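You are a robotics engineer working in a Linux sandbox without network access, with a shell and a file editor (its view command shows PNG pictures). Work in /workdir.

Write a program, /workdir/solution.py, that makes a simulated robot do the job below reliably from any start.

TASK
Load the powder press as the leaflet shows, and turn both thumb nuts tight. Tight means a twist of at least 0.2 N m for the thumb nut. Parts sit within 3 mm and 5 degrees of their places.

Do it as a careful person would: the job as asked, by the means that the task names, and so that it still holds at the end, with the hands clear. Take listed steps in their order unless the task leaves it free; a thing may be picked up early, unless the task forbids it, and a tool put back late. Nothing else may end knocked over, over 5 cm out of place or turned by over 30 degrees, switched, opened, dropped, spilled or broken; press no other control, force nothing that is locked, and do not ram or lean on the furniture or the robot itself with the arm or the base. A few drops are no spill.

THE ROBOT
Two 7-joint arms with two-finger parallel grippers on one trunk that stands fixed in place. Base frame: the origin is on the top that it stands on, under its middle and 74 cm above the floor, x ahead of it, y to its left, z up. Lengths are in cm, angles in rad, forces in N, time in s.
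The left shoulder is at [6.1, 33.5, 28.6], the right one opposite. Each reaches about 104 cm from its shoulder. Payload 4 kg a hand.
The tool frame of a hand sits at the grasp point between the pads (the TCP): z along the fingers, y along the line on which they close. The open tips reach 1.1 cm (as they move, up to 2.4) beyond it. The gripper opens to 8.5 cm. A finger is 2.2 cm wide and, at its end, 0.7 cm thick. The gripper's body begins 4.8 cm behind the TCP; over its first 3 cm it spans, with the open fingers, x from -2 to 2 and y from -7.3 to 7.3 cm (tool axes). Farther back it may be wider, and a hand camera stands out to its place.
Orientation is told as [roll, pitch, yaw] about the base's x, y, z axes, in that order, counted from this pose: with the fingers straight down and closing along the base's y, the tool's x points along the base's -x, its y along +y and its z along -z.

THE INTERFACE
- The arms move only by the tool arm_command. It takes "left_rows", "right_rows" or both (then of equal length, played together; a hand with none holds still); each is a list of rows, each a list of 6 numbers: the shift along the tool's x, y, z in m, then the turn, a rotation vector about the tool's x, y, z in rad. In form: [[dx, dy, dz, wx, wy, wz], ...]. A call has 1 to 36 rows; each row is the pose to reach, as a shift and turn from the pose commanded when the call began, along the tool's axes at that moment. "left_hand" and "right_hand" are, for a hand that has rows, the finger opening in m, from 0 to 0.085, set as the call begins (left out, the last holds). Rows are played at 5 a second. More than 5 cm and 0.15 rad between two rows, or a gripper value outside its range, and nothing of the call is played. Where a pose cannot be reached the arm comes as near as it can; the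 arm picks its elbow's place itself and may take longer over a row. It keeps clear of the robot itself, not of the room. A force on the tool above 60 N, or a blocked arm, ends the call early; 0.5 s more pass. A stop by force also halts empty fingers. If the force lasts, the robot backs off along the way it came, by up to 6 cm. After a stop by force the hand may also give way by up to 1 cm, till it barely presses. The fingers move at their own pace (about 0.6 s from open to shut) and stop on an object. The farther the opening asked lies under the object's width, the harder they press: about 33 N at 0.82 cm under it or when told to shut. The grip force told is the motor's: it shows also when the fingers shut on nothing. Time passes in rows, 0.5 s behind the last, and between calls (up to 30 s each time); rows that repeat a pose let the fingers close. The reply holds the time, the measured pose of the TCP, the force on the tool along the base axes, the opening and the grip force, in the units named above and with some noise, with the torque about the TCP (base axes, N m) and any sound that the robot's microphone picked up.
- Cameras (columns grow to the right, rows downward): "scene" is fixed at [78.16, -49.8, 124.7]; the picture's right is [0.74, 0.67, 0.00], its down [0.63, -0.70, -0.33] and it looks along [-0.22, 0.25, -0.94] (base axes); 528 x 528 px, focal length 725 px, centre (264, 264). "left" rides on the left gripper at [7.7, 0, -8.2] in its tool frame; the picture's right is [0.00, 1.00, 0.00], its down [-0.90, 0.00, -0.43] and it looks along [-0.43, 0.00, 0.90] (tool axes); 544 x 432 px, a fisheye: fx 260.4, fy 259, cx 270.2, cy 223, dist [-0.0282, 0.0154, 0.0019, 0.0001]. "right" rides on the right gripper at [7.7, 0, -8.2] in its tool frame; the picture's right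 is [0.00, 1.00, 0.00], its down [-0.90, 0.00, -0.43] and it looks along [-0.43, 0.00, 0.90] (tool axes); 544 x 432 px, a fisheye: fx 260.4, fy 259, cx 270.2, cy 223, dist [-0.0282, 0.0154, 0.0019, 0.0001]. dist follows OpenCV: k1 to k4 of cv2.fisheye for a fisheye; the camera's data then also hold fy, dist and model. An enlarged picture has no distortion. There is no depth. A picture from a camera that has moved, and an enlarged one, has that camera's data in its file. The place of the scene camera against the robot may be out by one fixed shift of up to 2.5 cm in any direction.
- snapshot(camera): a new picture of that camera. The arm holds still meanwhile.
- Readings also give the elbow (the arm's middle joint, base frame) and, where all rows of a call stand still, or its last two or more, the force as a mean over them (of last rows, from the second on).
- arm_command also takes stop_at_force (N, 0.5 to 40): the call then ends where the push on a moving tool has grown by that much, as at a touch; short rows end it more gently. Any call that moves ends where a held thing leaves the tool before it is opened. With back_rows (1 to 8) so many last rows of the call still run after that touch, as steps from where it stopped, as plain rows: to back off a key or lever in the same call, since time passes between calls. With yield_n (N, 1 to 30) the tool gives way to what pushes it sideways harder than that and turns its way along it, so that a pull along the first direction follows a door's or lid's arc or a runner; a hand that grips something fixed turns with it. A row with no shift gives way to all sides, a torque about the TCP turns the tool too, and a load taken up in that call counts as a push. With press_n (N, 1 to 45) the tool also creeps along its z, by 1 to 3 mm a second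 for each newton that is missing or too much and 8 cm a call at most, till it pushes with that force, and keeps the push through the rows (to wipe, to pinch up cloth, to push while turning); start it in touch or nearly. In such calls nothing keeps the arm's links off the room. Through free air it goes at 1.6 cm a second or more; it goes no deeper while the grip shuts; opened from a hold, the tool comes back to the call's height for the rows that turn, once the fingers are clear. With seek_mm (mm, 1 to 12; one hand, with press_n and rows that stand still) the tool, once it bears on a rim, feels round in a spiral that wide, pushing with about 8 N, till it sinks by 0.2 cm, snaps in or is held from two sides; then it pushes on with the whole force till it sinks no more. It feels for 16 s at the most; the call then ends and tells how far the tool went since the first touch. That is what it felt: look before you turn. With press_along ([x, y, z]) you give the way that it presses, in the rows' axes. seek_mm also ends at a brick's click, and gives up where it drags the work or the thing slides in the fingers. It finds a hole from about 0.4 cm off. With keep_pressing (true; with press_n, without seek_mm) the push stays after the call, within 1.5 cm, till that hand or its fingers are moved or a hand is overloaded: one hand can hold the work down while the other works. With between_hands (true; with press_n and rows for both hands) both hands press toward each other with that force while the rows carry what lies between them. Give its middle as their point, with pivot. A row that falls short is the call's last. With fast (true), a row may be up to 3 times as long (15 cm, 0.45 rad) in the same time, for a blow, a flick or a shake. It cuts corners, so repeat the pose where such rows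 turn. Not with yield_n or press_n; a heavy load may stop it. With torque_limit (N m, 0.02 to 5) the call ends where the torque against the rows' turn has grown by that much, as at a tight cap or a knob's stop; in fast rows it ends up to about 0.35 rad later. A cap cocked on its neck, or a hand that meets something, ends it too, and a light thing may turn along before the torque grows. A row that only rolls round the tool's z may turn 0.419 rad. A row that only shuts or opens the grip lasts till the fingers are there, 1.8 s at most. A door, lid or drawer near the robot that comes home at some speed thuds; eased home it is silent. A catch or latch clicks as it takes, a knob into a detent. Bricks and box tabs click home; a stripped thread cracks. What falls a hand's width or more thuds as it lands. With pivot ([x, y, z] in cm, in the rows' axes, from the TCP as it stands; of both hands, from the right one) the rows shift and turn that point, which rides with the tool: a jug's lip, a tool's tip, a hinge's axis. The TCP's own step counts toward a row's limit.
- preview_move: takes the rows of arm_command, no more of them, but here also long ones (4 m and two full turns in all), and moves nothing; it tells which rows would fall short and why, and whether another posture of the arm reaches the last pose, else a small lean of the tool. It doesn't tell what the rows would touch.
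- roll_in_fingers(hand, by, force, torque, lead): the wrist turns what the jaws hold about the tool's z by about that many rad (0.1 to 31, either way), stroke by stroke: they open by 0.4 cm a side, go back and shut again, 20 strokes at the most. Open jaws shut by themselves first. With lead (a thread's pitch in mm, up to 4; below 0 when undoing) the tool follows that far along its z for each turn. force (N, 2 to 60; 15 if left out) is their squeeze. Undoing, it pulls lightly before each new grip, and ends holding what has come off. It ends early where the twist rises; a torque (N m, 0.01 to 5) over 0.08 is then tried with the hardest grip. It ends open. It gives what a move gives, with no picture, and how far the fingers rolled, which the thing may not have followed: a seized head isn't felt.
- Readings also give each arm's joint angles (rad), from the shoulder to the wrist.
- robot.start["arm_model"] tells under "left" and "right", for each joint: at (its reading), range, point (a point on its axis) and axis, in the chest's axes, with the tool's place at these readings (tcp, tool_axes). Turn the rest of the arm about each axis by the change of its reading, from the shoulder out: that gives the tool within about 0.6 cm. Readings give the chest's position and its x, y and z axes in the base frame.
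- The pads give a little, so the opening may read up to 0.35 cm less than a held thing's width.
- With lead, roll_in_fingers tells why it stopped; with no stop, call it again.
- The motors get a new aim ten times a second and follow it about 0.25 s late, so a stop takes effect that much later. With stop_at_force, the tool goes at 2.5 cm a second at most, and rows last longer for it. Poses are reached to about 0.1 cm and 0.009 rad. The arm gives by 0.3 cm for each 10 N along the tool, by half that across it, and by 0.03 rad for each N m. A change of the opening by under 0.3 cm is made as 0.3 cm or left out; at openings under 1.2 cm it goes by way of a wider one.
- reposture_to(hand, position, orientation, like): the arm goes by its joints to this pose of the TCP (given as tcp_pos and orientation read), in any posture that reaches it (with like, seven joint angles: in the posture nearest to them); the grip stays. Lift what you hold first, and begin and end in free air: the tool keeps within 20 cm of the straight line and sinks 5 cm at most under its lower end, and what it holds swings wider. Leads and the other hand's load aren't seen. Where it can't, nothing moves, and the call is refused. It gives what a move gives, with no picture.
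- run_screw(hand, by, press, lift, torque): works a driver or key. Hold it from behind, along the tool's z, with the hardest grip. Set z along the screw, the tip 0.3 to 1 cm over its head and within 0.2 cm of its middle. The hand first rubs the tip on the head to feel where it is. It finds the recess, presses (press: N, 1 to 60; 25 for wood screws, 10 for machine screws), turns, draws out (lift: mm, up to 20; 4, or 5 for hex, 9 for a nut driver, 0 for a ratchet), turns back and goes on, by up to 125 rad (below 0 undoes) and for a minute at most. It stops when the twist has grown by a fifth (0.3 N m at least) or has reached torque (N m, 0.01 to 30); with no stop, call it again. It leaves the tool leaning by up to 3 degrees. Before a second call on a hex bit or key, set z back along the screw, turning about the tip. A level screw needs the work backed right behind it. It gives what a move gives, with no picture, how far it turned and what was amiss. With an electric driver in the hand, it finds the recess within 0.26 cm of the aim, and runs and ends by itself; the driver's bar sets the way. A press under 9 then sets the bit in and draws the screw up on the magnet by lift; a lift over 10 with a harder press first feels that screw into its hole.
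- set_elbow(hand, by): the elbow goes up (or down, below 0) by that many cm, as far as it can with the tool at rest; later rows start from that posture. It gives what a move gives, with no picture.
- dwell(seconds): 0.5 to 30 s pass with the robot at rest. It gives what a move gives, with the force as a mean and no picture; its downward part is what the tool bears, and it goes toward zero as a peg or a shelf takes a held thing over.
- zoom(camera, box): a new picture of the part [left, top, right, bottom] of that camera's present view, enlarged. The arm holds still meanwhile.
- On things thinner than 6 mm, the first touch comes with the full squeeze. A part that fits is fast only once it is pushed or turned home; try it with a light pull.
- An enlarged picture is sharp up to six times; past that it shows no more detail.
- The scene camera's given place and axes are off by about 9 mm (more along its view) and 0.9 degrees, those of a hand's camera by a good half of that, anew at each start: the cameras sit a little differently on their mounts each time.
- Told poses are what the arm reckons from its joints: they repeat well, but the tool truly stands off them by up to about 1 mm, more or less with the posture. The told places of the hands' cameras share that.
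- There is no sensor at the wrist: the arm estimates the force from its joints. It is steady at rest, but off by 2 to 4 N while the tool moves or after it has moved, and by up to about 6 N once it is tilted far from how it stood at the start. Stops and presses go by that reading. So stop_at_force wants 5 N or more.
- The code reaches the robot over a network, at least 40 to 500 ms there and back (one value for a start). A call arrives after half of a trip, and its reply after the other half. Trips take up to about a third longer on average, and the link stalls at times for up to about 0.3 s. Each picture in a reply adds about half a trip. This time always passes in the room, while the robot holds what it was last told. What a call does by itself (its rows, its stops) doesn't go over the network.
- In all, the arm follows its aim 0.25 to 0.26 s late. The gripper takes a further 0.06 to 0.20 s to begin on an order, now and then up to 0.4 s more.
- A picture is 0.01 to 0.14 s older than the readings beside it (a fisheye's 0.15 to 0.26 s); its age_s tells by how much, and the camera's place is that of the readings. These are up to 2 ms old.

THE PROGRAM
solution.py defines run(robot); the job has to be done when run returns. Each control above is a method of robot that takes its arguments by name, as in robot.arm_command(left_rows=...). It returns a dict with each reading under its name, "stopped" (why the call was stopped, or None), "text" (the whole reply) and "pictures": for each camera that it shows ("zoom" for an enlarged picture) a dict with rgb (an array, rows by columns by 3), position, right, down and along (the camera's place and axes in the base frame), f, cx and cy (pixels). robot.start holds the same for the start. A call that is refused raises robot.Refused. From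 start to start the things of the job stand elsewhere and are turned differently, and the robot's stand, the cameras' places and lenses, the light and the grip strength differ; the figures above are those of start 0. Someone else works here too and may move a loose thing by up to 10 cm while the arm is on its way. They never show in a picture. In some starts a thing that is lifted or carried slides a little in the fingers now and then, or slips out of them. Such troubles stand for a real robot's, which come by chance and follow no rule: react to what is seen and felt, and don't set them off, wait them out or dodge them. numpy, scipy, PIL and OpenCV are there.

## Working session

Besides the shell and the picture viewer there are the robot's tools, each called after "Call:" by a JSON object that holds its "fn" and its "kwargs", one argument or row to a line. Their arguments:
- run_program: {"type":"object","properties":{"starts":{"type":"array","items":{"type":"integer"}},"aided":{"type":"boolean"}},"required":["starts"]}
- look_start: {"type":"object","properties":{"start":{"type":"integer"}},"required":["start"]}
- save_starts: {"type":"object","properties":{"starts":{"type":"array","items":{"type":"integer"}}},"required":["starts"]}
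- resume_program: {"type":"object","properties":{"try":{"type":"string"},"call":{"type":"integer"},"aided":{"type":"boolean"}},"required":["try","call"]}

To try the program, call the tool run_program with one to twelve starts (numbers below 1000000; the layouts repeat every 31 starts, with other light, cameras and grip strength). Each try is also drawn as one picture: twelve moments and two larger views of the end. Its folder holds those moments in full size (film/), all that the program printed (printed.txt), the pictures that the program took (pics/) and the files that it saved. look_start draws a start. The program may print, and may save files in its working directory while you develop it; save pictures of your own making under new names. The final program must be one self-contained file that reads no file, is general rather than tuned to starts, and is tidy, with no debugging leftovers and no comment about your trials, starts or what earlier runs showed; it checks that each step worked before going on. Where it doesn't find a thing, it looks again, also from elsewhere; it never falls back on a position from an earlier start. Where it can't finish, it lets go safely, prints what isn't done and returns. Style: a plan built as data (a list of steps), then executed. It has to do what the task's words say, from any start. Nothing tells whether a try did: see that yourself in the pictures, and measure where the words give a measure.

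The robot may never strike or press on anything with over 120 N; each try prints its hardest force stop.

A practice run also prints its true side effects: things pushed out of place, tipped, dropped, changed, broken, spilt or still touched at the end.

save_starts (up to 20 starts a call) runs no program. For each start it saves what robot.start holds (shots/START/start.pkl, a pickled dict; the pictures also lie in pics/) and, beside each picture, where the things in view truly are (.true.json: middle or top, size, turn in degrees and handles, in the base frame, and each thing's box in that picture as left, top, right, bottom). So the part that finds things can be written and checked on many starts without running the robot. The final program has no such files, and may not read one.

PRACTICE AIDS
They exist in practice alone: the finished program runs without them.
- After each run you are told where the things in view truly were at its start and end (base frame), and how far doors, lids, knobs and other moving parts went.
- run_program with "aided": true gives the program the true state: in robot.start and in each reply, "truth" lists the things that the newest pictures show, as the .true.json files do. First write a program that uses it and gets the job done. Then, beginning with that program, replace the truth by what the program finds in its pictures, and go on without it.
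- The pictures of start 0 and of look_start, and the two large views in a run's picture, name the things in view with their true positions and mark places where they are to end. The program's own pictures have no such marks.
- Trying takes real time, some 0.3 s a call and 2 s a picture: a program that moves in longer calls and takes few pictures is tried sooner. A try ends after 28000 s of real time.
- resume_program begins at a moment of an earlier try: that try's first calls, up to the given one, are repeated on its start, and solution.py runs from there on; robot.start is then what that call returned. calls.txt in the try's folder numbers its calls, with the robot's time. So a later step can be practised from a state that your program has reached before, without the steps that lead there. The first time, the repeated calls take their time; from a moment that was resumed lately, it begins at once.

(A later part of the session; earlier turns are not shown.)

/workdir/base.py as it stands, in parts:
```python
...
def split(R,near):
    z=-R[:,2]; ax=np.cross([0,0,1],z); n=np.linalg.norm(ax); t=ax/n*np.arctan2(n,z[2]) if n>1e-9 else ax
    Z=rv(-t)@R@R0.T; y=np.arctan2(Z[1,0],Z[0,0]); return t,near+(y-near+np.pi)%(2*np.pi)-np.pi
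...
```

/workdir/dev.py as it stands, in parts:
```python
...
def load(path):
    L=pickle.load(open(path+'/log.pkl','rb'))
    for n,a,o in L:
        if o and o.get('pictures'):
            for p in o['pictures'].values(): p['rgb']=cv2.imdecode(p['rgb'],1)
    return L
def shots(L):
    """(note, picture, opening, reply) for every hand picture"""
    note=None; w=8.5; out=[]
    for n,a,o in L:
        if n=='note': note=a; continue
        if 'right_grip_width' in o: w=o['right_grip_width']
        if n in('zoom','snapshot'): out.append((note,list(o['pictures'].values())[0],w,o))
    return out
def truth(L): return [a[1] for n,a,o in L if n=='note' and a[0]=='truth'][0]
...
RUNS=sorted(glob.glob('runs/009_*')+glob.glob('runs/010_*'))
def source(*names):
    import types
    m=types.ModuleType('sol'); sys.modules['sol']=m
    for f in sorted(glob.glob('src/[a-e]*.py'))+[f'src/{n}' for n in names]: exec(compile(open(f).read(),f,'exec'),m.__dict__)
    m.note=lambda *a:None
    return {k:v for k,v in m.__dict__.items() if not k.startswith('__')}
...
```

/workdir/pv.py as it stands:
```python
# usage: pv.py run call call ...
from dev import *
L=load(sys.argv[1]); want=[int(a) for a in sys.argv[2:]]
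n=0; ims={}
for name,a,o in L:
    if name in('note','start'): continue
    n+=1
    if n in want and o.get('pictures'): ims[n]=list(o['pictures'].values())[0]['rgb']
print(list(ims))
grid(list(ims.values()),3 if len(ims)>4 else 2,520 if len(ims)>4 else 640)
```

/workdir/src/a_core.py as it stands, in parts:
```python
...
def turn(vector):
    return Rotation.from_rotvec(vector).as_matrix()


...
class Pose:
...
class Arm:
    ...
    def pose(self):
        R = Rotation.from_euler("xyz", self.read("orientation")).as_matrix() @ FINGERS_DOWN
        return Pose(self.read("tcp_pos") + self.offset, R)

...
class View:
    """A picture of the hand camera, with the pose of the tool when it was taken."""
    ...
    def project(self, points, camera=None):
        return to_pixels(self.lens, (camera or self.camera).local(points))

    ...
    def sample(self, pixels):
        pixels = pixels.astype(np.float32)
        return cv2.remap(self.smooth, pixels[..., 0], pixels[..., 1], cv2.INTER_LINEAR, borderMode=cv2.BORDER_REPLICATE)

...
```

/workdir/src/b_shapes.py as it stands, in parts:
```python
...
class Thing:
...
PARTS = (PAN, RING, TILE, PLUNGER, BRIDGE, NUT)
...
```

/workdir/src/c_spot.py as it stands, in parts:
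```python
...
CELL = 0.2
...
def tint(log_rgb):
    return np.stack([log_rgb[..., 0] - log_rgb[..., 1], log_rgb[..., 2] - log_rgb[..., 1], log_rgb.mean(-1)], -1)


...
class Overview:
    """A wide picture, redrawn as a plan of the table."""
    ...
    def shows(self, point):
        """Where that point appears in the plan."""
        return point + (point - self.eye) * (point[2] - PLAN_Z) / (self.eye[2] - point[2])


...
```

View /workdir/pics/m1.png

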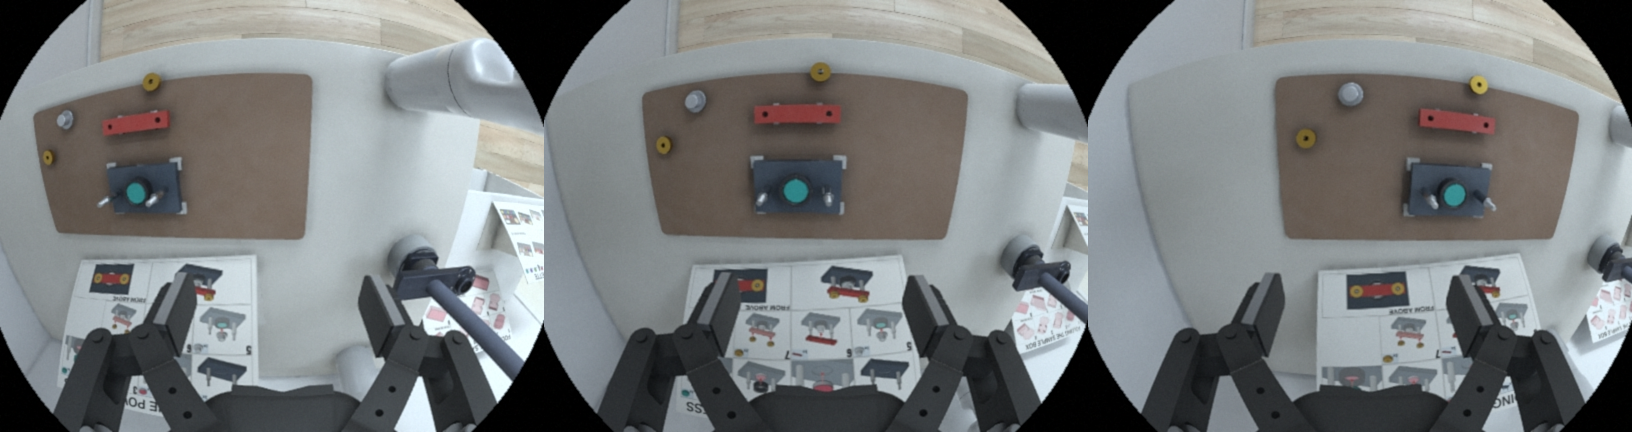

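```bash
cd /workdir && python3 pv.py runs/012_start6 332 338 346 145; cat t4.py; cat > t9.py <<'E'
from dev import *
S_=source(); globals().update(S_)
SH={s.name:s for s in PARTS}
for r in sorted(glob.glob(sys.argv[1]+'*')):
    L=load(r)
    cal=[a for n,a,o in L if n=='note' and a[0]=='calibrated'][0]; err=Pose(cal[3],turn(cal[4]))
    w=8.5; vs=[]; bt=None
    for n,a,o in L:
        if o and 'right_grip_width' in o: w=o['right_grip_width']
        if n=='zoom': vs.append((o['pictures']['zoom'],w))
        if n=='snapshot': sn=o['pictures']['right']; 
        if n=='note' and a[0] in('measure','inspect') and a[4]>0.45:
            bt=Overview(View(sn,8.5,err)).board
            sh=SH[a[1]]; t=Thing(sh,Pose(*a[-1]))
            out=[]
            for p,ww in vs[-2 if a[0]=='measure' else -1:]:
                v=View(p,ww,err); c=np.median(v.sample(v.project(t.pose(sh.face[None,:,:3])))[0],axis=0)
                out.append(((tint(c)-bt).round(2).tolist(),(np.exp(c)-15).round().astype(int).tolist()))
            print(a[1],r[5:],a[0],a[5],out)
E
python3 t9.py runs/012 | sort | cut -c1-150 | grep -E "^(bridge|plunger|ring)"
```

```text
[332, 338, 346]
from dev import *
S_=source(); globals().update(S_)
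CAL=pickle.load(open('cal.pkl','rb')); import collections; st=collections.defaultdict(list)
K=int(sys.argv[1])
for r in RUNS:
    L=load(r); S=shots(L); T=truth(L); t0=time.time()
    bp,bR,ep,eR=CAL[r]; err=Pose(ep,eR)
    O=[Overview(View(p,w,err)) for n,p,w,o in S if n[:2]==('survey',K)]
    for sh in PARTS+(BED,):
        tt=[t for t in T if t['name'].split()[-1]==sh.name]; F=spot(O,sh); n=len(tt)
        for s,f in F[:n]:
            t=min(tt,key=lambda t:np.linalg.norm(f.middle[:2]-t['centre'][:2])); e=np.linalg.norm(f.middle[:2]-t['centre'][:2])
            dy=wrap(f.pose.heading-np.radians(t['yaw']),0,PI) if sh in(BED,BRIDGE) else 0
            st[sh.name].append([s,F[n][0] if len(F)>n else 0,e,abs(dy)])
            if e>1.2 or (len(F)>n and F[n][0]>.6*s): print(r[9:],sh.name,t['centre'],t['tilt'],[(round(s,2),f.middle[:2].round(1).tolist()) for s,f in F[:4]])
        if len(F)<n: print(r,'missing',sh.name)
print(time.time()-t0)
for k,a in st.items():
    a=np.array(a); print(f'{k:8}',np.median(a,0),a.min(0),a.max(0))
bridge 012_start0 inspect True [([0.36000001430511475, 0.10999999940395355, 0.27000001072883606], [188, 99, 92])]
bridge 012_start0 measure True [([0.4399999976158142, 0.09000000357627869, 0.2199999988079071], [191, 91, 83]), ([0.5099999904632568, 0.07000000029802
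bridge 012_start10 inspect True [([0.30000001192092896, 0.11999999731779099, 0.4300000071525574], [218, 133, 129])]
bridge 012_start10 measure True [([0.46000000834465027, 0.07999999821186066, 0.10999999940395355], [177, 89, 83]), ([0.5099999904632568, 0.07000000029
bridge 012_start10 measure True [([0.5099999904632568, 0.07000000029802322, -0.1599999964237213], [148, 69, 63]), ([0.550000011920929, 0.0599999986588
bridge 012_start2 inspect True [([0.33000001311302185, 0.11999999731779099, 0.3700000047683716], [202, 118, 112])]
bridge 012_start2 measure True [([0.47999998927116394, 0.07999999821186066, 0.1599999964237213], [184, 90, 82]), ([0.5400000214576721, 0.0700000002980
bridge 012_start25 inspect True [([0.33000001311302185, 0.10999999940395355, 0.23999999463558197], [206, 117, 112])]
bridge 012_start25 measure True [([0.47999998927116394, 0.07000000029802322, 0.23000000417232513], [229, 112, 102]), ([0.5199999809265137, 0.059999998
bridge 012_start25 measure True [([0.49000000953674316, 0.07000000029802322, -0.07999999821186066], [172, 81, 73]), ([0.47999998927116394, 0.070000000
bridge 012_start6 inspect False [([0.16, 0.2, 0.39], [190, 127, 134])]
bridge 012_start6 measure True [([0.3, 0.17, 0.29], [188, 109, 111]), ([0.37, 0.15, 0.14], [169, 89, 89])]
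bridge 012_start6 measure True [([0.39, 0.15, 0.21], [187, 97, 96]), ([0.29, 0.17, 0.23], [176, 102, 104])]
plunger 012_start0 inspect True [([-0.1599999964237213, 0.15000000596046448, 0.6100000143051147], [190, 179, 175])]
plunger 012_start0 measure True [([-0.17000000178813934, 0.15000000596046448, 0.6399999856948853], [194, 185, 182]), ([-0.1599999964237213, 0.14000000
plunger 012_start10 inspect True [([-0.1599999964237213, 0.14000000059604645, 0.6399999856948853], [202, 203, 203])]
plunger 012_start10 measure True [([-0.1599999964237213, 0.15000000596046448, 0.699999988079071], [213, 216, 217]), ([-0.15000000596046448, 0.12999999
plunger 012_start2 inspect True [([-0.1599999964237213, 0.14000000059604645, 0.6399999856948853], [196, 195, 192])]
plunger 012_start2 measure True [([-0.1599999964237213, 0.12999999523162842, 0.41999998688697815], [164, 163, 158]), ([-0.15000000596046448, 0.1299999
plunger 012_start2 measure True [([-0.1599999964237213, 0.15000000596046448, 0.6800000071525574], [203, 203, 200]), ([-0.1599999964237213, 0.140000000
plunger 012_start25 inspect True [([-0.1599999964237213, 0.14000000059604645, 0.5799999833106995], [217, 213, 210])]
plunger 012_start25 measure True [([-0.1599999964237213, 0.15000000596046448, 0.6299999952316284], [228, 225, 223]), ([-0.1599999964237213, 0.15000000
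plunger 012_start5 measure True [([-0.12999999523162842, 0.12999999523162842, 0.7400000095367432], [253, 253, 254]), ([-0.1599999964237213, 0.14000000
plunger 012_start5 measure True [([-0.12999999523162842, 0.12999999523162842, 0.7400000095367432], [253, 254, 254]), ([-0.1599999964237213, 0.14000000
plunger 012_start5 measure True [([-0.14000000059604645, 0.12999999523162842, 0.7300000190734863], [248, 253, 253]), ([-0.1599999964237213, 0.15000000
plunger 012_start5 measure True [([-0.15000000596046448, 0.14000000059604645, 0.5], [192, 197, 200]), ([-0.1599999964237213, 0.15000000596046448, 0.69
plunger 012_start5 measure True [([-0.15000000596046448, 0.14000000059604645, 0.6000000238418579], [196, 202, 205]), ([-0.1599999964237213, 0.12999999
plunger 012_start5 measure True [([-0.1599999964237213, 0.14000000059604645, 0.550000011920929], [199, 207, 212]), ([-0.1599999964237213, 0.1299999952
plunger 012_start5 measure True [([-0.1599999964237213, 0.15000000596046448, 0.5299999713897705], [195, 202, 207]), ([-0.15000000596046448, 0.12999999
plunger 012_start6 inspect True [([-0.27, 0.22, 0.74], [199, 216, 232])]
plunger 012_start6 measure True [([-0.27, 0.21, 0.63], [179, 192, 206]), ([-0.27, 0.16, 0.87], [235, 253, 254])]
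ring 012_start0 inspect True [([-0.15000000596046448, 0.15000000596046448, -0.14000000059604645], [87, 80, 78])]
ring 012_start0 measure True [([-0.1599999964237213, 0.1599999964237213, 0.07000000029802322], [110, 103, 103]), ([-0.1599999964237213, 0.150000005960
ring 012_start0 measure True [([-0.1599999964237213, 0.1599999964237213, 0.17000000178813934], [114, 107, 106]), ([-0.15000000596046448, 0.15999999642
ring 012_start10 inspect True [([-0.15000000596046448, 0.15000000596046448, -0.1899999976158142], [74, 74, 75])]
ring 012_start10 measure True [([-0.1599999964237213, 0.1599999964237213, 0.23000000417232513], [119, 120, 122]), ([-0.15000000596046448, 0.1599999964
ring 012_start2 inspect True [([-0.15000000596046448, 0.14000000059604645, -0.05999999865889549], [86, 84, 82])]
ring 012_start2 measure True [([-0.15000000596046448, 0.1599999964237213, -0.019999999552965164], [90, 89, 88]), ([-0.1599999964237213, 0.159999996423
ring 012_start25 inspect True [([-0.15000000596046448, 0.15000000596046448, -0.009999999776482582], [101, 98, 97])]
ring 012_start25 measure True [([-0.15000000596046448, 0.15000000596046448, 0.12999999523162842], [118, 115, 114]), ([-0.15000000596046448, 0.15999999
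ring 012_start5 inspect True [([-0.15000000596046448, 0.14000000059604645, -0.03999999910593033], [92, 94, 96])]
ring 012_start5 measure True [([-0.1599999964237213, 0.1599999964237213, 0.17000000178813934], [114, 119, 124]), ([-0.15000000596046448, 0.15999999642
ring 012_start6 inspect True [([-0.27, 0.22, -0.0], [88, 95, 103])]
ring 012_start6 measure True [([-0.28, 0.23, 0.14], [102, 112, 122]), ([-0.27, 0.23, -0.1], [77, 84, 92])]
```

View /workdir/pics/m1.png

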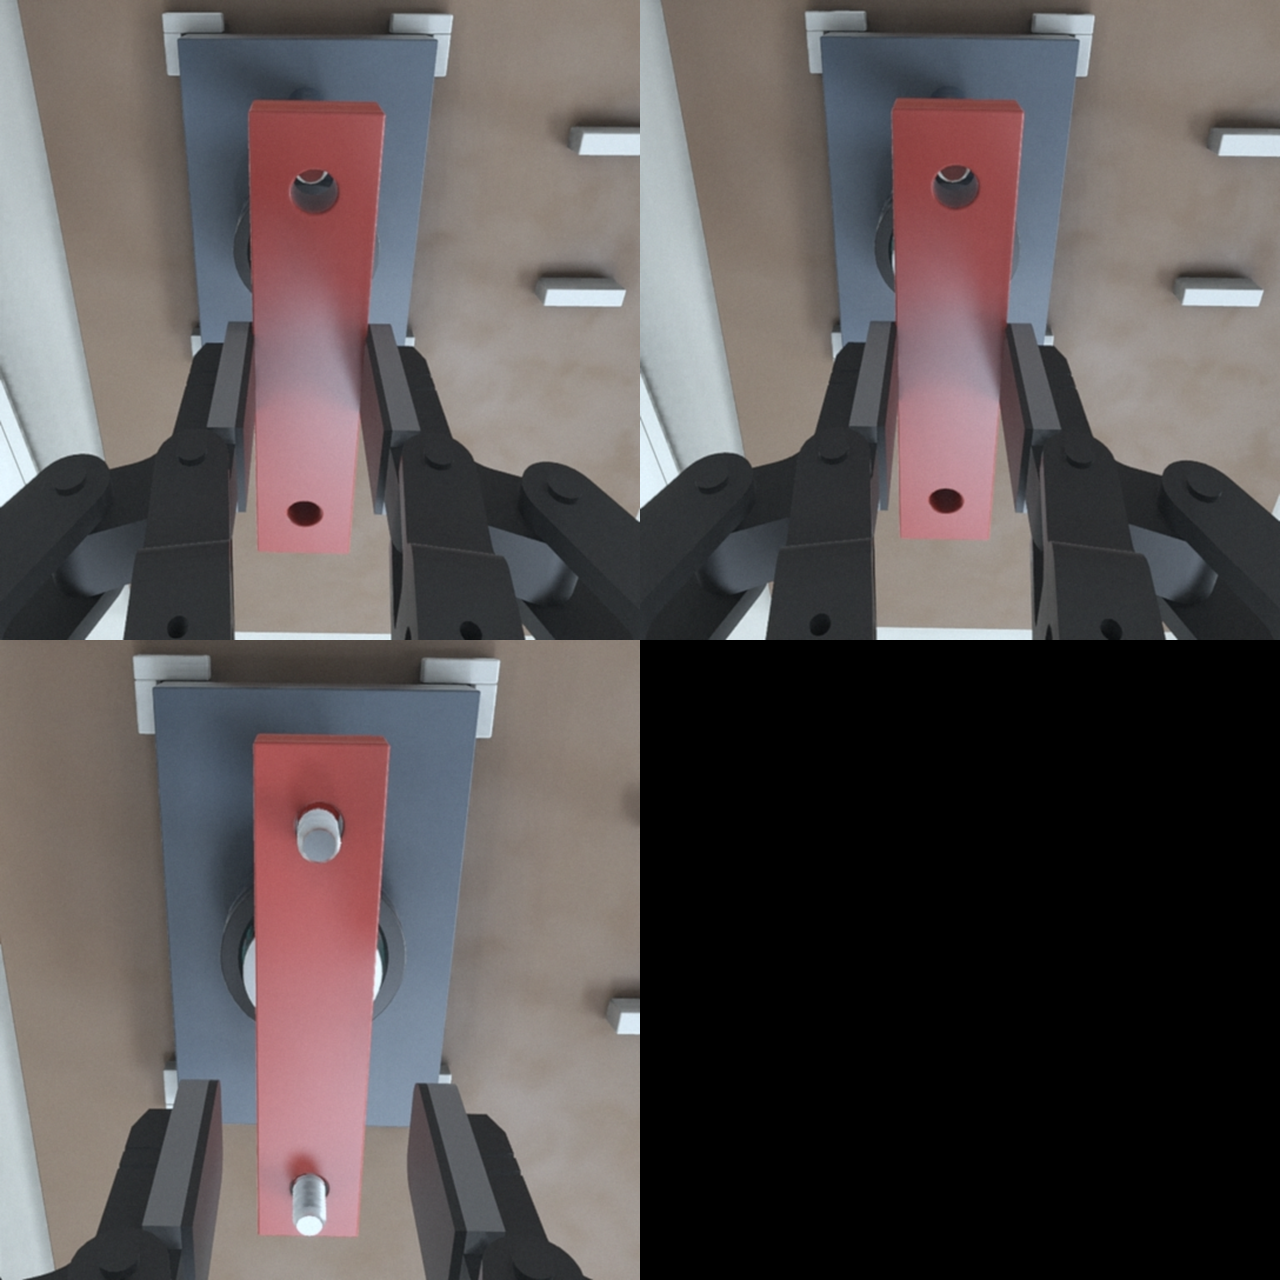

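```bash
cd /workdir && cat > t10.py <<'E'
from dev import *
S_=source(); globals().update(S_)
CAL=pickle.load(open('cal.pkl','rb'))
f=lambda a:'('+' '.join(f'{x:5.2f}' for x in a)+')'
for r in RUNS:
    L=load(r); S=shots(L); T=truth(L)
    bp,bR,ep,eR=CAL[r]; err=Pose(ep,eR)
    O=[Overview(View(p,w,err)) for n,p,w,o in S if n[:2]==('survey',0)]
    def at(p,k=1):
        p=np.array(p,float); o=min(O,key=lambda o:abs(o.eye[0]-p[0])); q=o.shows(p); i,j=int((q[1]+40)/CELL),int((q[0]-6)/CELL)
        return np.median(o.tints[i-k:i+k+1,j-k:j+k+1].reshape(-1,3),0)
    out=[r[5:].ljust(12),f(O[1].board),'table',f(at([bp[0]-8,-5.5,0],5)),'bed',f(at(bp+[0,3,2.6],3))]
    for t in T:
        n=t['name'].split()[-1]
        if n in('pan','tile','plunger','bridge'): out+=[n,f(at(np.array(t['centre'])+[0,0,1.2 if n=='plunger' else .5])[:2])]
    print(*out)
E
python3 t10.py
```

```text
009_start20  ( 0.18 -0.14  4.59) table (-0.00 -0.01  0.06) bed (-0.23  0.21 -0.13) pan ( 0.47  0.29) tile (-0.92  0.09) plunger (-0.15  0.13) bridge ( 0.54  0.07)
009_start22  ( 0.18 -0.17  4.61) table ( 0.00 -0.01  0.00) bed (-0.22  0.21 -0.16) pan ( 0.46  0.29) tile (-0.90  0.09) plunger (-0.16  0.16) bridge ( 0.56  0.07)
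009_start25  ( 0.18 -0.16  4.75) table ( 0.00 -0.01  0.04) bed (-0.22  0.21 -0.16) pan ( 0.44  0.30) tile (-0.96  0.11) plunger (-0.16  0.14) bridge ( 0.50  0.08)
009_start26  ( 0.20 -0.16  4.60) table (-0.01 -0.00 -0.01) bed (-0.22  0.21 -0.17) pan ( 0.45  0.29) tile (-0.90  0.09) plunger (-0.16  0.13) bridge ( 0.51  0.07)
009_start4   ( 0.18 -0.15  4.78) table ( 0.01 -0.01  0.04) bed (-0.23  0.22 -0.17) pan ( 0.44  0.30) tile (-0.91  0.10) plunger (-0.16  0.12) bridge ( 0.54  0.06)
009_start9   ( 0.16 -0.13  4.79) table ( 0.00 -0.01  0.04) bed (-0.23  0.21 -0.16) pan ( 0.44  0.30) tile (-0.81  0.11) plunger (-0.16  0.13) bridge ( 0.57  0.07)
010_start32  ( 0.14 -0.13  4.65) table ( 0.01 -0.00  0.01) bed (-0.22  0.22 -0.18) pan ( 0.46  0.29) tile (-0.96  0.10) plunger (-0.15  0.13) bridge ( 0.57  0.08)
010_start33  ( 0.18 -0.17  4.79) table ( 0.01 -0.01  0.05) bed (-0.23  0.22 -0.16) pan ( 0.44  0.29) tile (-0.79  0.11) plunger (-0.16  0.14) bridge ( 0.54  0.07)
010_start36  ( 0.17 -0.14  4.66) table ( 0.00 -0.01  0.04) bed (-0.23  0.21 -0.15) pan ( 0.47  0.29) tile (-0.91  0.09) plunger (-0.15  0.13) bridge ( 0.54  0.07)
010_start41  ( 0.16 -0.17  4.79) table ( 0.01 -0.00  0.04) bed (-0.23  0.22 -0.16) pan ( 0.44  0.30) tile (-0.86  0.11) plunger (-0.16  0.15) bridge ( 0.52  0.08)
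010_start42  ( 0.17 -0.18  4.67) table (-0.00 -0.00  0.02) bed (-0.22  0.21 -0.15) pan ( 0.45  0.29) tile (-0.94  0.09) plunger (-0.15  0.12) bridge ( 0.55  0.06)
010_start44  ( 0.17 -0.15  4.86) table ( 0.00 -0.00  0.05) bed (-0.23  0.22 -0.15) pan ( 0.44  0.30) tile (-0.99  0.11) plunger (-0.15  0.14) bridge ( 0.54  0.06)
010_start46  ( 0.22 -0.17  4.73) table ( 0.00 -0.01  0.01) bed (-0.22  0.21 -0.16) pan ( 0.46  0.29) tile (-0.91  0.10) plunger (-0.15  0.13) bridge ( 0.52  0.07)
010_start47  ( 0.19 -0.15  4.70) table ( 0.01 -0.01  0.01) bed (-0.22  0.21 -0.17) pan ( 0.45  0.30) tile (-0.95  0.10) plunger (-0.16  0.14) bridge ( 0.51  0.07)
010_start50  ( 0.18 -0.15  4.62) table ( 0.00 -0.01  0.12) bed (-0.22  0.21 -0.10) pan ( 0.46  0.29) tile (-0.89  0.09) plunger (-0.15  0.13) bridge ( 0.48  0.07)
010_start52  ( 0.15 -0.12  4.81) table ( 0.00 -0.01  0.04) bed (-0.23  0.21 -0.16) pan ( 0.44  0.30) tile (-0.94  0.11) plunger (-0.15  0.12) bridge ( 0.56  0.06)
010_start60  ( 0.22 -0.17  4.75) table ( 0.01 -0.01  0.03) bed (-0.22  0.21 -0.16) pan ( 0.45  0.29) tile (-0.92  0.09) plunger (-0.15  0.12) bridge ( 0.49  0.07)
010_start61  ( 0.17 -0.16  4.77) table ( 0.00 -0.01  0.01) bed (-0.22  0.21 -0.16) pan ( 0.46  0.30) tile (-0.95  0.10) plunger (-0.15  0.13) bridge ( 0.57  0.06)
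```

```bash
cd /workdir && ls shots | tr '\n' ' '; python3 - <<'E'
from dev import *
S_=source(); globals().update(S_)
import json,os
f=lambda a:'('+' '.join(f'{x:5.2f}' for x in a)+')'
ims=[]
for d in sorted(os.listdir('shots'),key=int):
    st=pickle.load(open(f'shots/{d}/start.pkl','rb')); p=st['pictures']['scene']
    T=json.load(open(glob.glob(f'shots/{d}/pics/*scene*.true.json')[0]))
    if d=='0': print(T[0] if isinstance(T,list) else T.keys())
    im=np.log(p['rgb']+15.)
    R=np.c_[p['right'],p['down'],p['along']]
    def at(pts):
        q=(np.array(pts,float)-p['position'])@R; uv=(q[:,:2]/q[:,2:]*p['f']+[p['cx'],p['cy']]).astype(int)
        return tint(np.median(im[uv[:,1],uv[:,0]],0))
    b=at([[x,y,.8] for x in range(60,72) for y in range(-30,-8,2)]); t=at([[x,y,0] for x in range(86,92) for y in range(-30,-8,2)])
    print(d,f(b),f(t),f(b-t))
E
```

```text
0 1 10 11 12 13 14 15 16 17 18 19 2 20 21 22 23 24 25 26 27 28 29 3 30 4 5 6 7 8 9 dict_keys(['time_s', 'things'])
0 ( 0.20 -0.16  4.78) ( 0.06 -0.07  5.22) ( 0.14 -0.09 -0.45)
1 ( 0.15 -0.14  4.55) ( 0.03 -0.07  5.03) ( 0.12 -0.07 -0.48)Traceback (most recent call last):
  File "<stdin>", line 15, in <module>
  File "<stdin>", line 14, in at
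IndexError: index 528 is out of bounds for axis 0 with size 528
```

```bash
cd /workdir && cat > t11.py <<'E'
from dev import *
S_=source(); globals().update(S_)
import json,os
f=lambda a:'('+' '.join(f'{x:5.2f}' for x in a)+')'
ims=[]
for d in sorted(os.listdir('shots'),key=int):
    st=pickle.load(open(f'shots/{d}/start.pkl','rb')); p=st['pictures']['scene']
    im=np.log(p['rgb']+15.)
    R=np.c_[p['right'],p['down'],p['along']]
    def at(pts):
        q=(np.array(pts,float)-p['position'])@R; uv=(q[:,:2]/q[:,2:]*p['f']+[p['cx'],p['cy']]).astype(int).clip(0,527)
        return tint(np.median(im[uv[:,1],uv[:,0]],0))
    b=at([[x,y,.8] for x in range(60,72) for y in range(-30,-8,2)]); t=at([[x,y,0] for x in range(60,80) for y in (-1,0,1)])
    print(d,f(b),f(t),f(b-t), end='\n' if int(d)%2 else '   |   ')
E
python3 t11.py; python3 - <<'E'
from dev import *
S_=source(); globals().update(S_)
for r in sorted(glob.glob('runs/012*')):
    L=load(r); sn=[o['pictures']['right'] for n,a,o in L if n=='snapshot']
    print(r,[Overview(View(p,8.5,Pose())).board.round(2) for p in sn[:3]])
E
```

```text
0 ( 0.20 -0.16  4.78) ( 0.05 -0.07  5.24) ( 0.15 -0.09 -0.46)   |   1 ( 0.15 -0.14  4.55) ( 0.03 -0.06  4.99) ( 0.12 -0.07 -0.44)
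2 ( 0.18 -0.18  4.52) ( 0.04 -0.08  4.95) ( 0.13 -0.10 -0.43)   |   3 ( 0.21 -0.13  4.69) ( 0.09 -0.04  5.12) ( 0.12 -0.09 -0.43)
4 ( 0.19 -0.16  4.72) ( 0.05 -0.07  5.20) ( 0.14 -0.09 -0.48)   |   5 ( 0.17 -0.15  4.59) ( 0.04 -0.07  5.04) ( 0.13 -0.09 -0.45)
6 ( 0.17 -0.12  4.73) ( 0.05 -0.05  5.12) ( 0.13 -0.08 -0.39)   |   7 ( 0.17 -0.18  4.67) ( 0.05 -0.08  5.07) ( 0.13 -0.10 -0.40)
8 ( 0.26 -0.20  4.67) ( 0.13 -0.12  5.16) ( 0.13 -0.09 -0.49)   |   9 ( 0.19 -0.14  4.73) ( 0.04 -0.05  5.12) ( 0.15 -0.09 -0.38)
10 ( 0.16 -0.13  4.74) ( 0.03 -0.04  5.20) ( 0.14 -0.09 -0.46)   |   11 ( 0.17 -0.16  4.61) ( 0.03 -0.07  5.01) ( 0.14 -0.09 -0.40)
12 ( 0.15 -0.18  4.58) ( 0.01 -0.10  5.02) ( 0.14 -0.08 -0.45)   |   13 ( 0.19 -0.16  4.64) ( 0.05 -0.07  5.05) ( 0.14 -0.09 -0.41)
14 ( 0.18 -0.14  4.71) ( 0.05 -0.05  5.11) ( 0.13 -0.09 -0.41)   |   15 ( 0.17 -0.10  4.58) ( 0.02 -0.03  4.97) ( 0.15 -0.07 -0.39)
16 ( 0.19 -0.18  4.64) ( 0.07 -0.11  5.04) ( 0.12 -0.07 -0.40)   |   17 ( 0.16 -0.13  4.79) ( 0.02 -0.06  5.21) ( 0.14 -0.08 -0.42)
18 ( 0.21 -0.17  4.80) ( 0.06 -0.08  5.22) ( 0.14 -0.09 -0.42)   |   19 ( 0.18 -0.15  4.74) ( 0.05 -0.06  5.09) ( 0.13 -0.09 -0.35)
20 ( 0.17 -0.12  4.62) ( 0.03 -0.06  4.96) ( 0.14 -0.06 -0.34)   |   21 ( 0.19 -0.17  4.69) ( 0.05 -0.09  5.10) ( 0.14 -0.09 -0.41)
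22 ( 0.16 -0.17  4.67) ( 0.03 -0.08  5.09) ( 0.13 -0.09 -0.42)   |   23 ( 0.20 -0.15  4.75) ( 0.05 -0.06  5.14) ( 0.15 -0.09 -0.39)
24 ( 0.17 -0.17  4.89) ( 0.03 -0.08  5.31) ( 0.14 -0.10 -0.42)   |   25 ( 0.23 -0.17  4.68) ( 0.09 -0.07  5.13) ( 0.14 -0.09 -0.44)
26 ( 0.19 -0.16  4.71) ( 0.05 -0.07  5.11) ( 0.14 -0.09 -0.40)   |   27 ( 0.21 -0.18  4.73) ( 0.12 -0.09  5.05) ( 0.09 -0.08 -0.32)
28 ( 0.19 -0.16  4.53) ( 0.04 -0.09  5.01) ( 0.15 -0.07 -0.49)   |   29 ( 0.15 -0.13  4.65) ( 0.01 -0.03  5.12) ( 0.14 -0.10 -0.47)
30 ( 0.14 -0.14  4.73) ( 0.01 -0.05  5.15) ( 0.13 -0.09 -0.42)   |   runs/012_start0 [array([ 0.22, -0.17,  4.61], dtype=float32), array([ 0.22, -0.17,  4.7 ], dtype=float32), array([ 0.22, -0.16,  4.67], dtype=float32)]
runs/012_start10 [array([ 0.16, -0.15,  4.68], dtype=float32), array([ 0.16, -0.14,  4.57], dtype=float32), array([ 0.15, -0.14,  4.69], dtype=float32)]
runs/012_start2 [array([ 0.17, -0.17,  4.72], dtype=float32), array([ 0.17, -0.17,  4.72], dtype=float32), array([ 0.16, -0.16,  4.65], dtype=float32)]
runs/012_start25 [array([ 0.18, -0.16,  4.75], dtype=float32), array([ 0.18, -0.16,  4.78], dtype=float32), array([ 0.18, -0.16,  4.84], dtype=float32)]
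runs/012_start5 [array([ 0.13, -0.13,  4.73], dtype=float32), array([ 0.13, -0.13,  4.75], dtype=float32), array([ 0.13, -0.13,  4.72], dtype=float32)]
runs/012_start6 [array([ 0.2 , -0.15,  4.7 ]), array([ 0.2 , -0.15,  4.7 ]), array([ 0.2 , -0.15,  4.7 ])]
```

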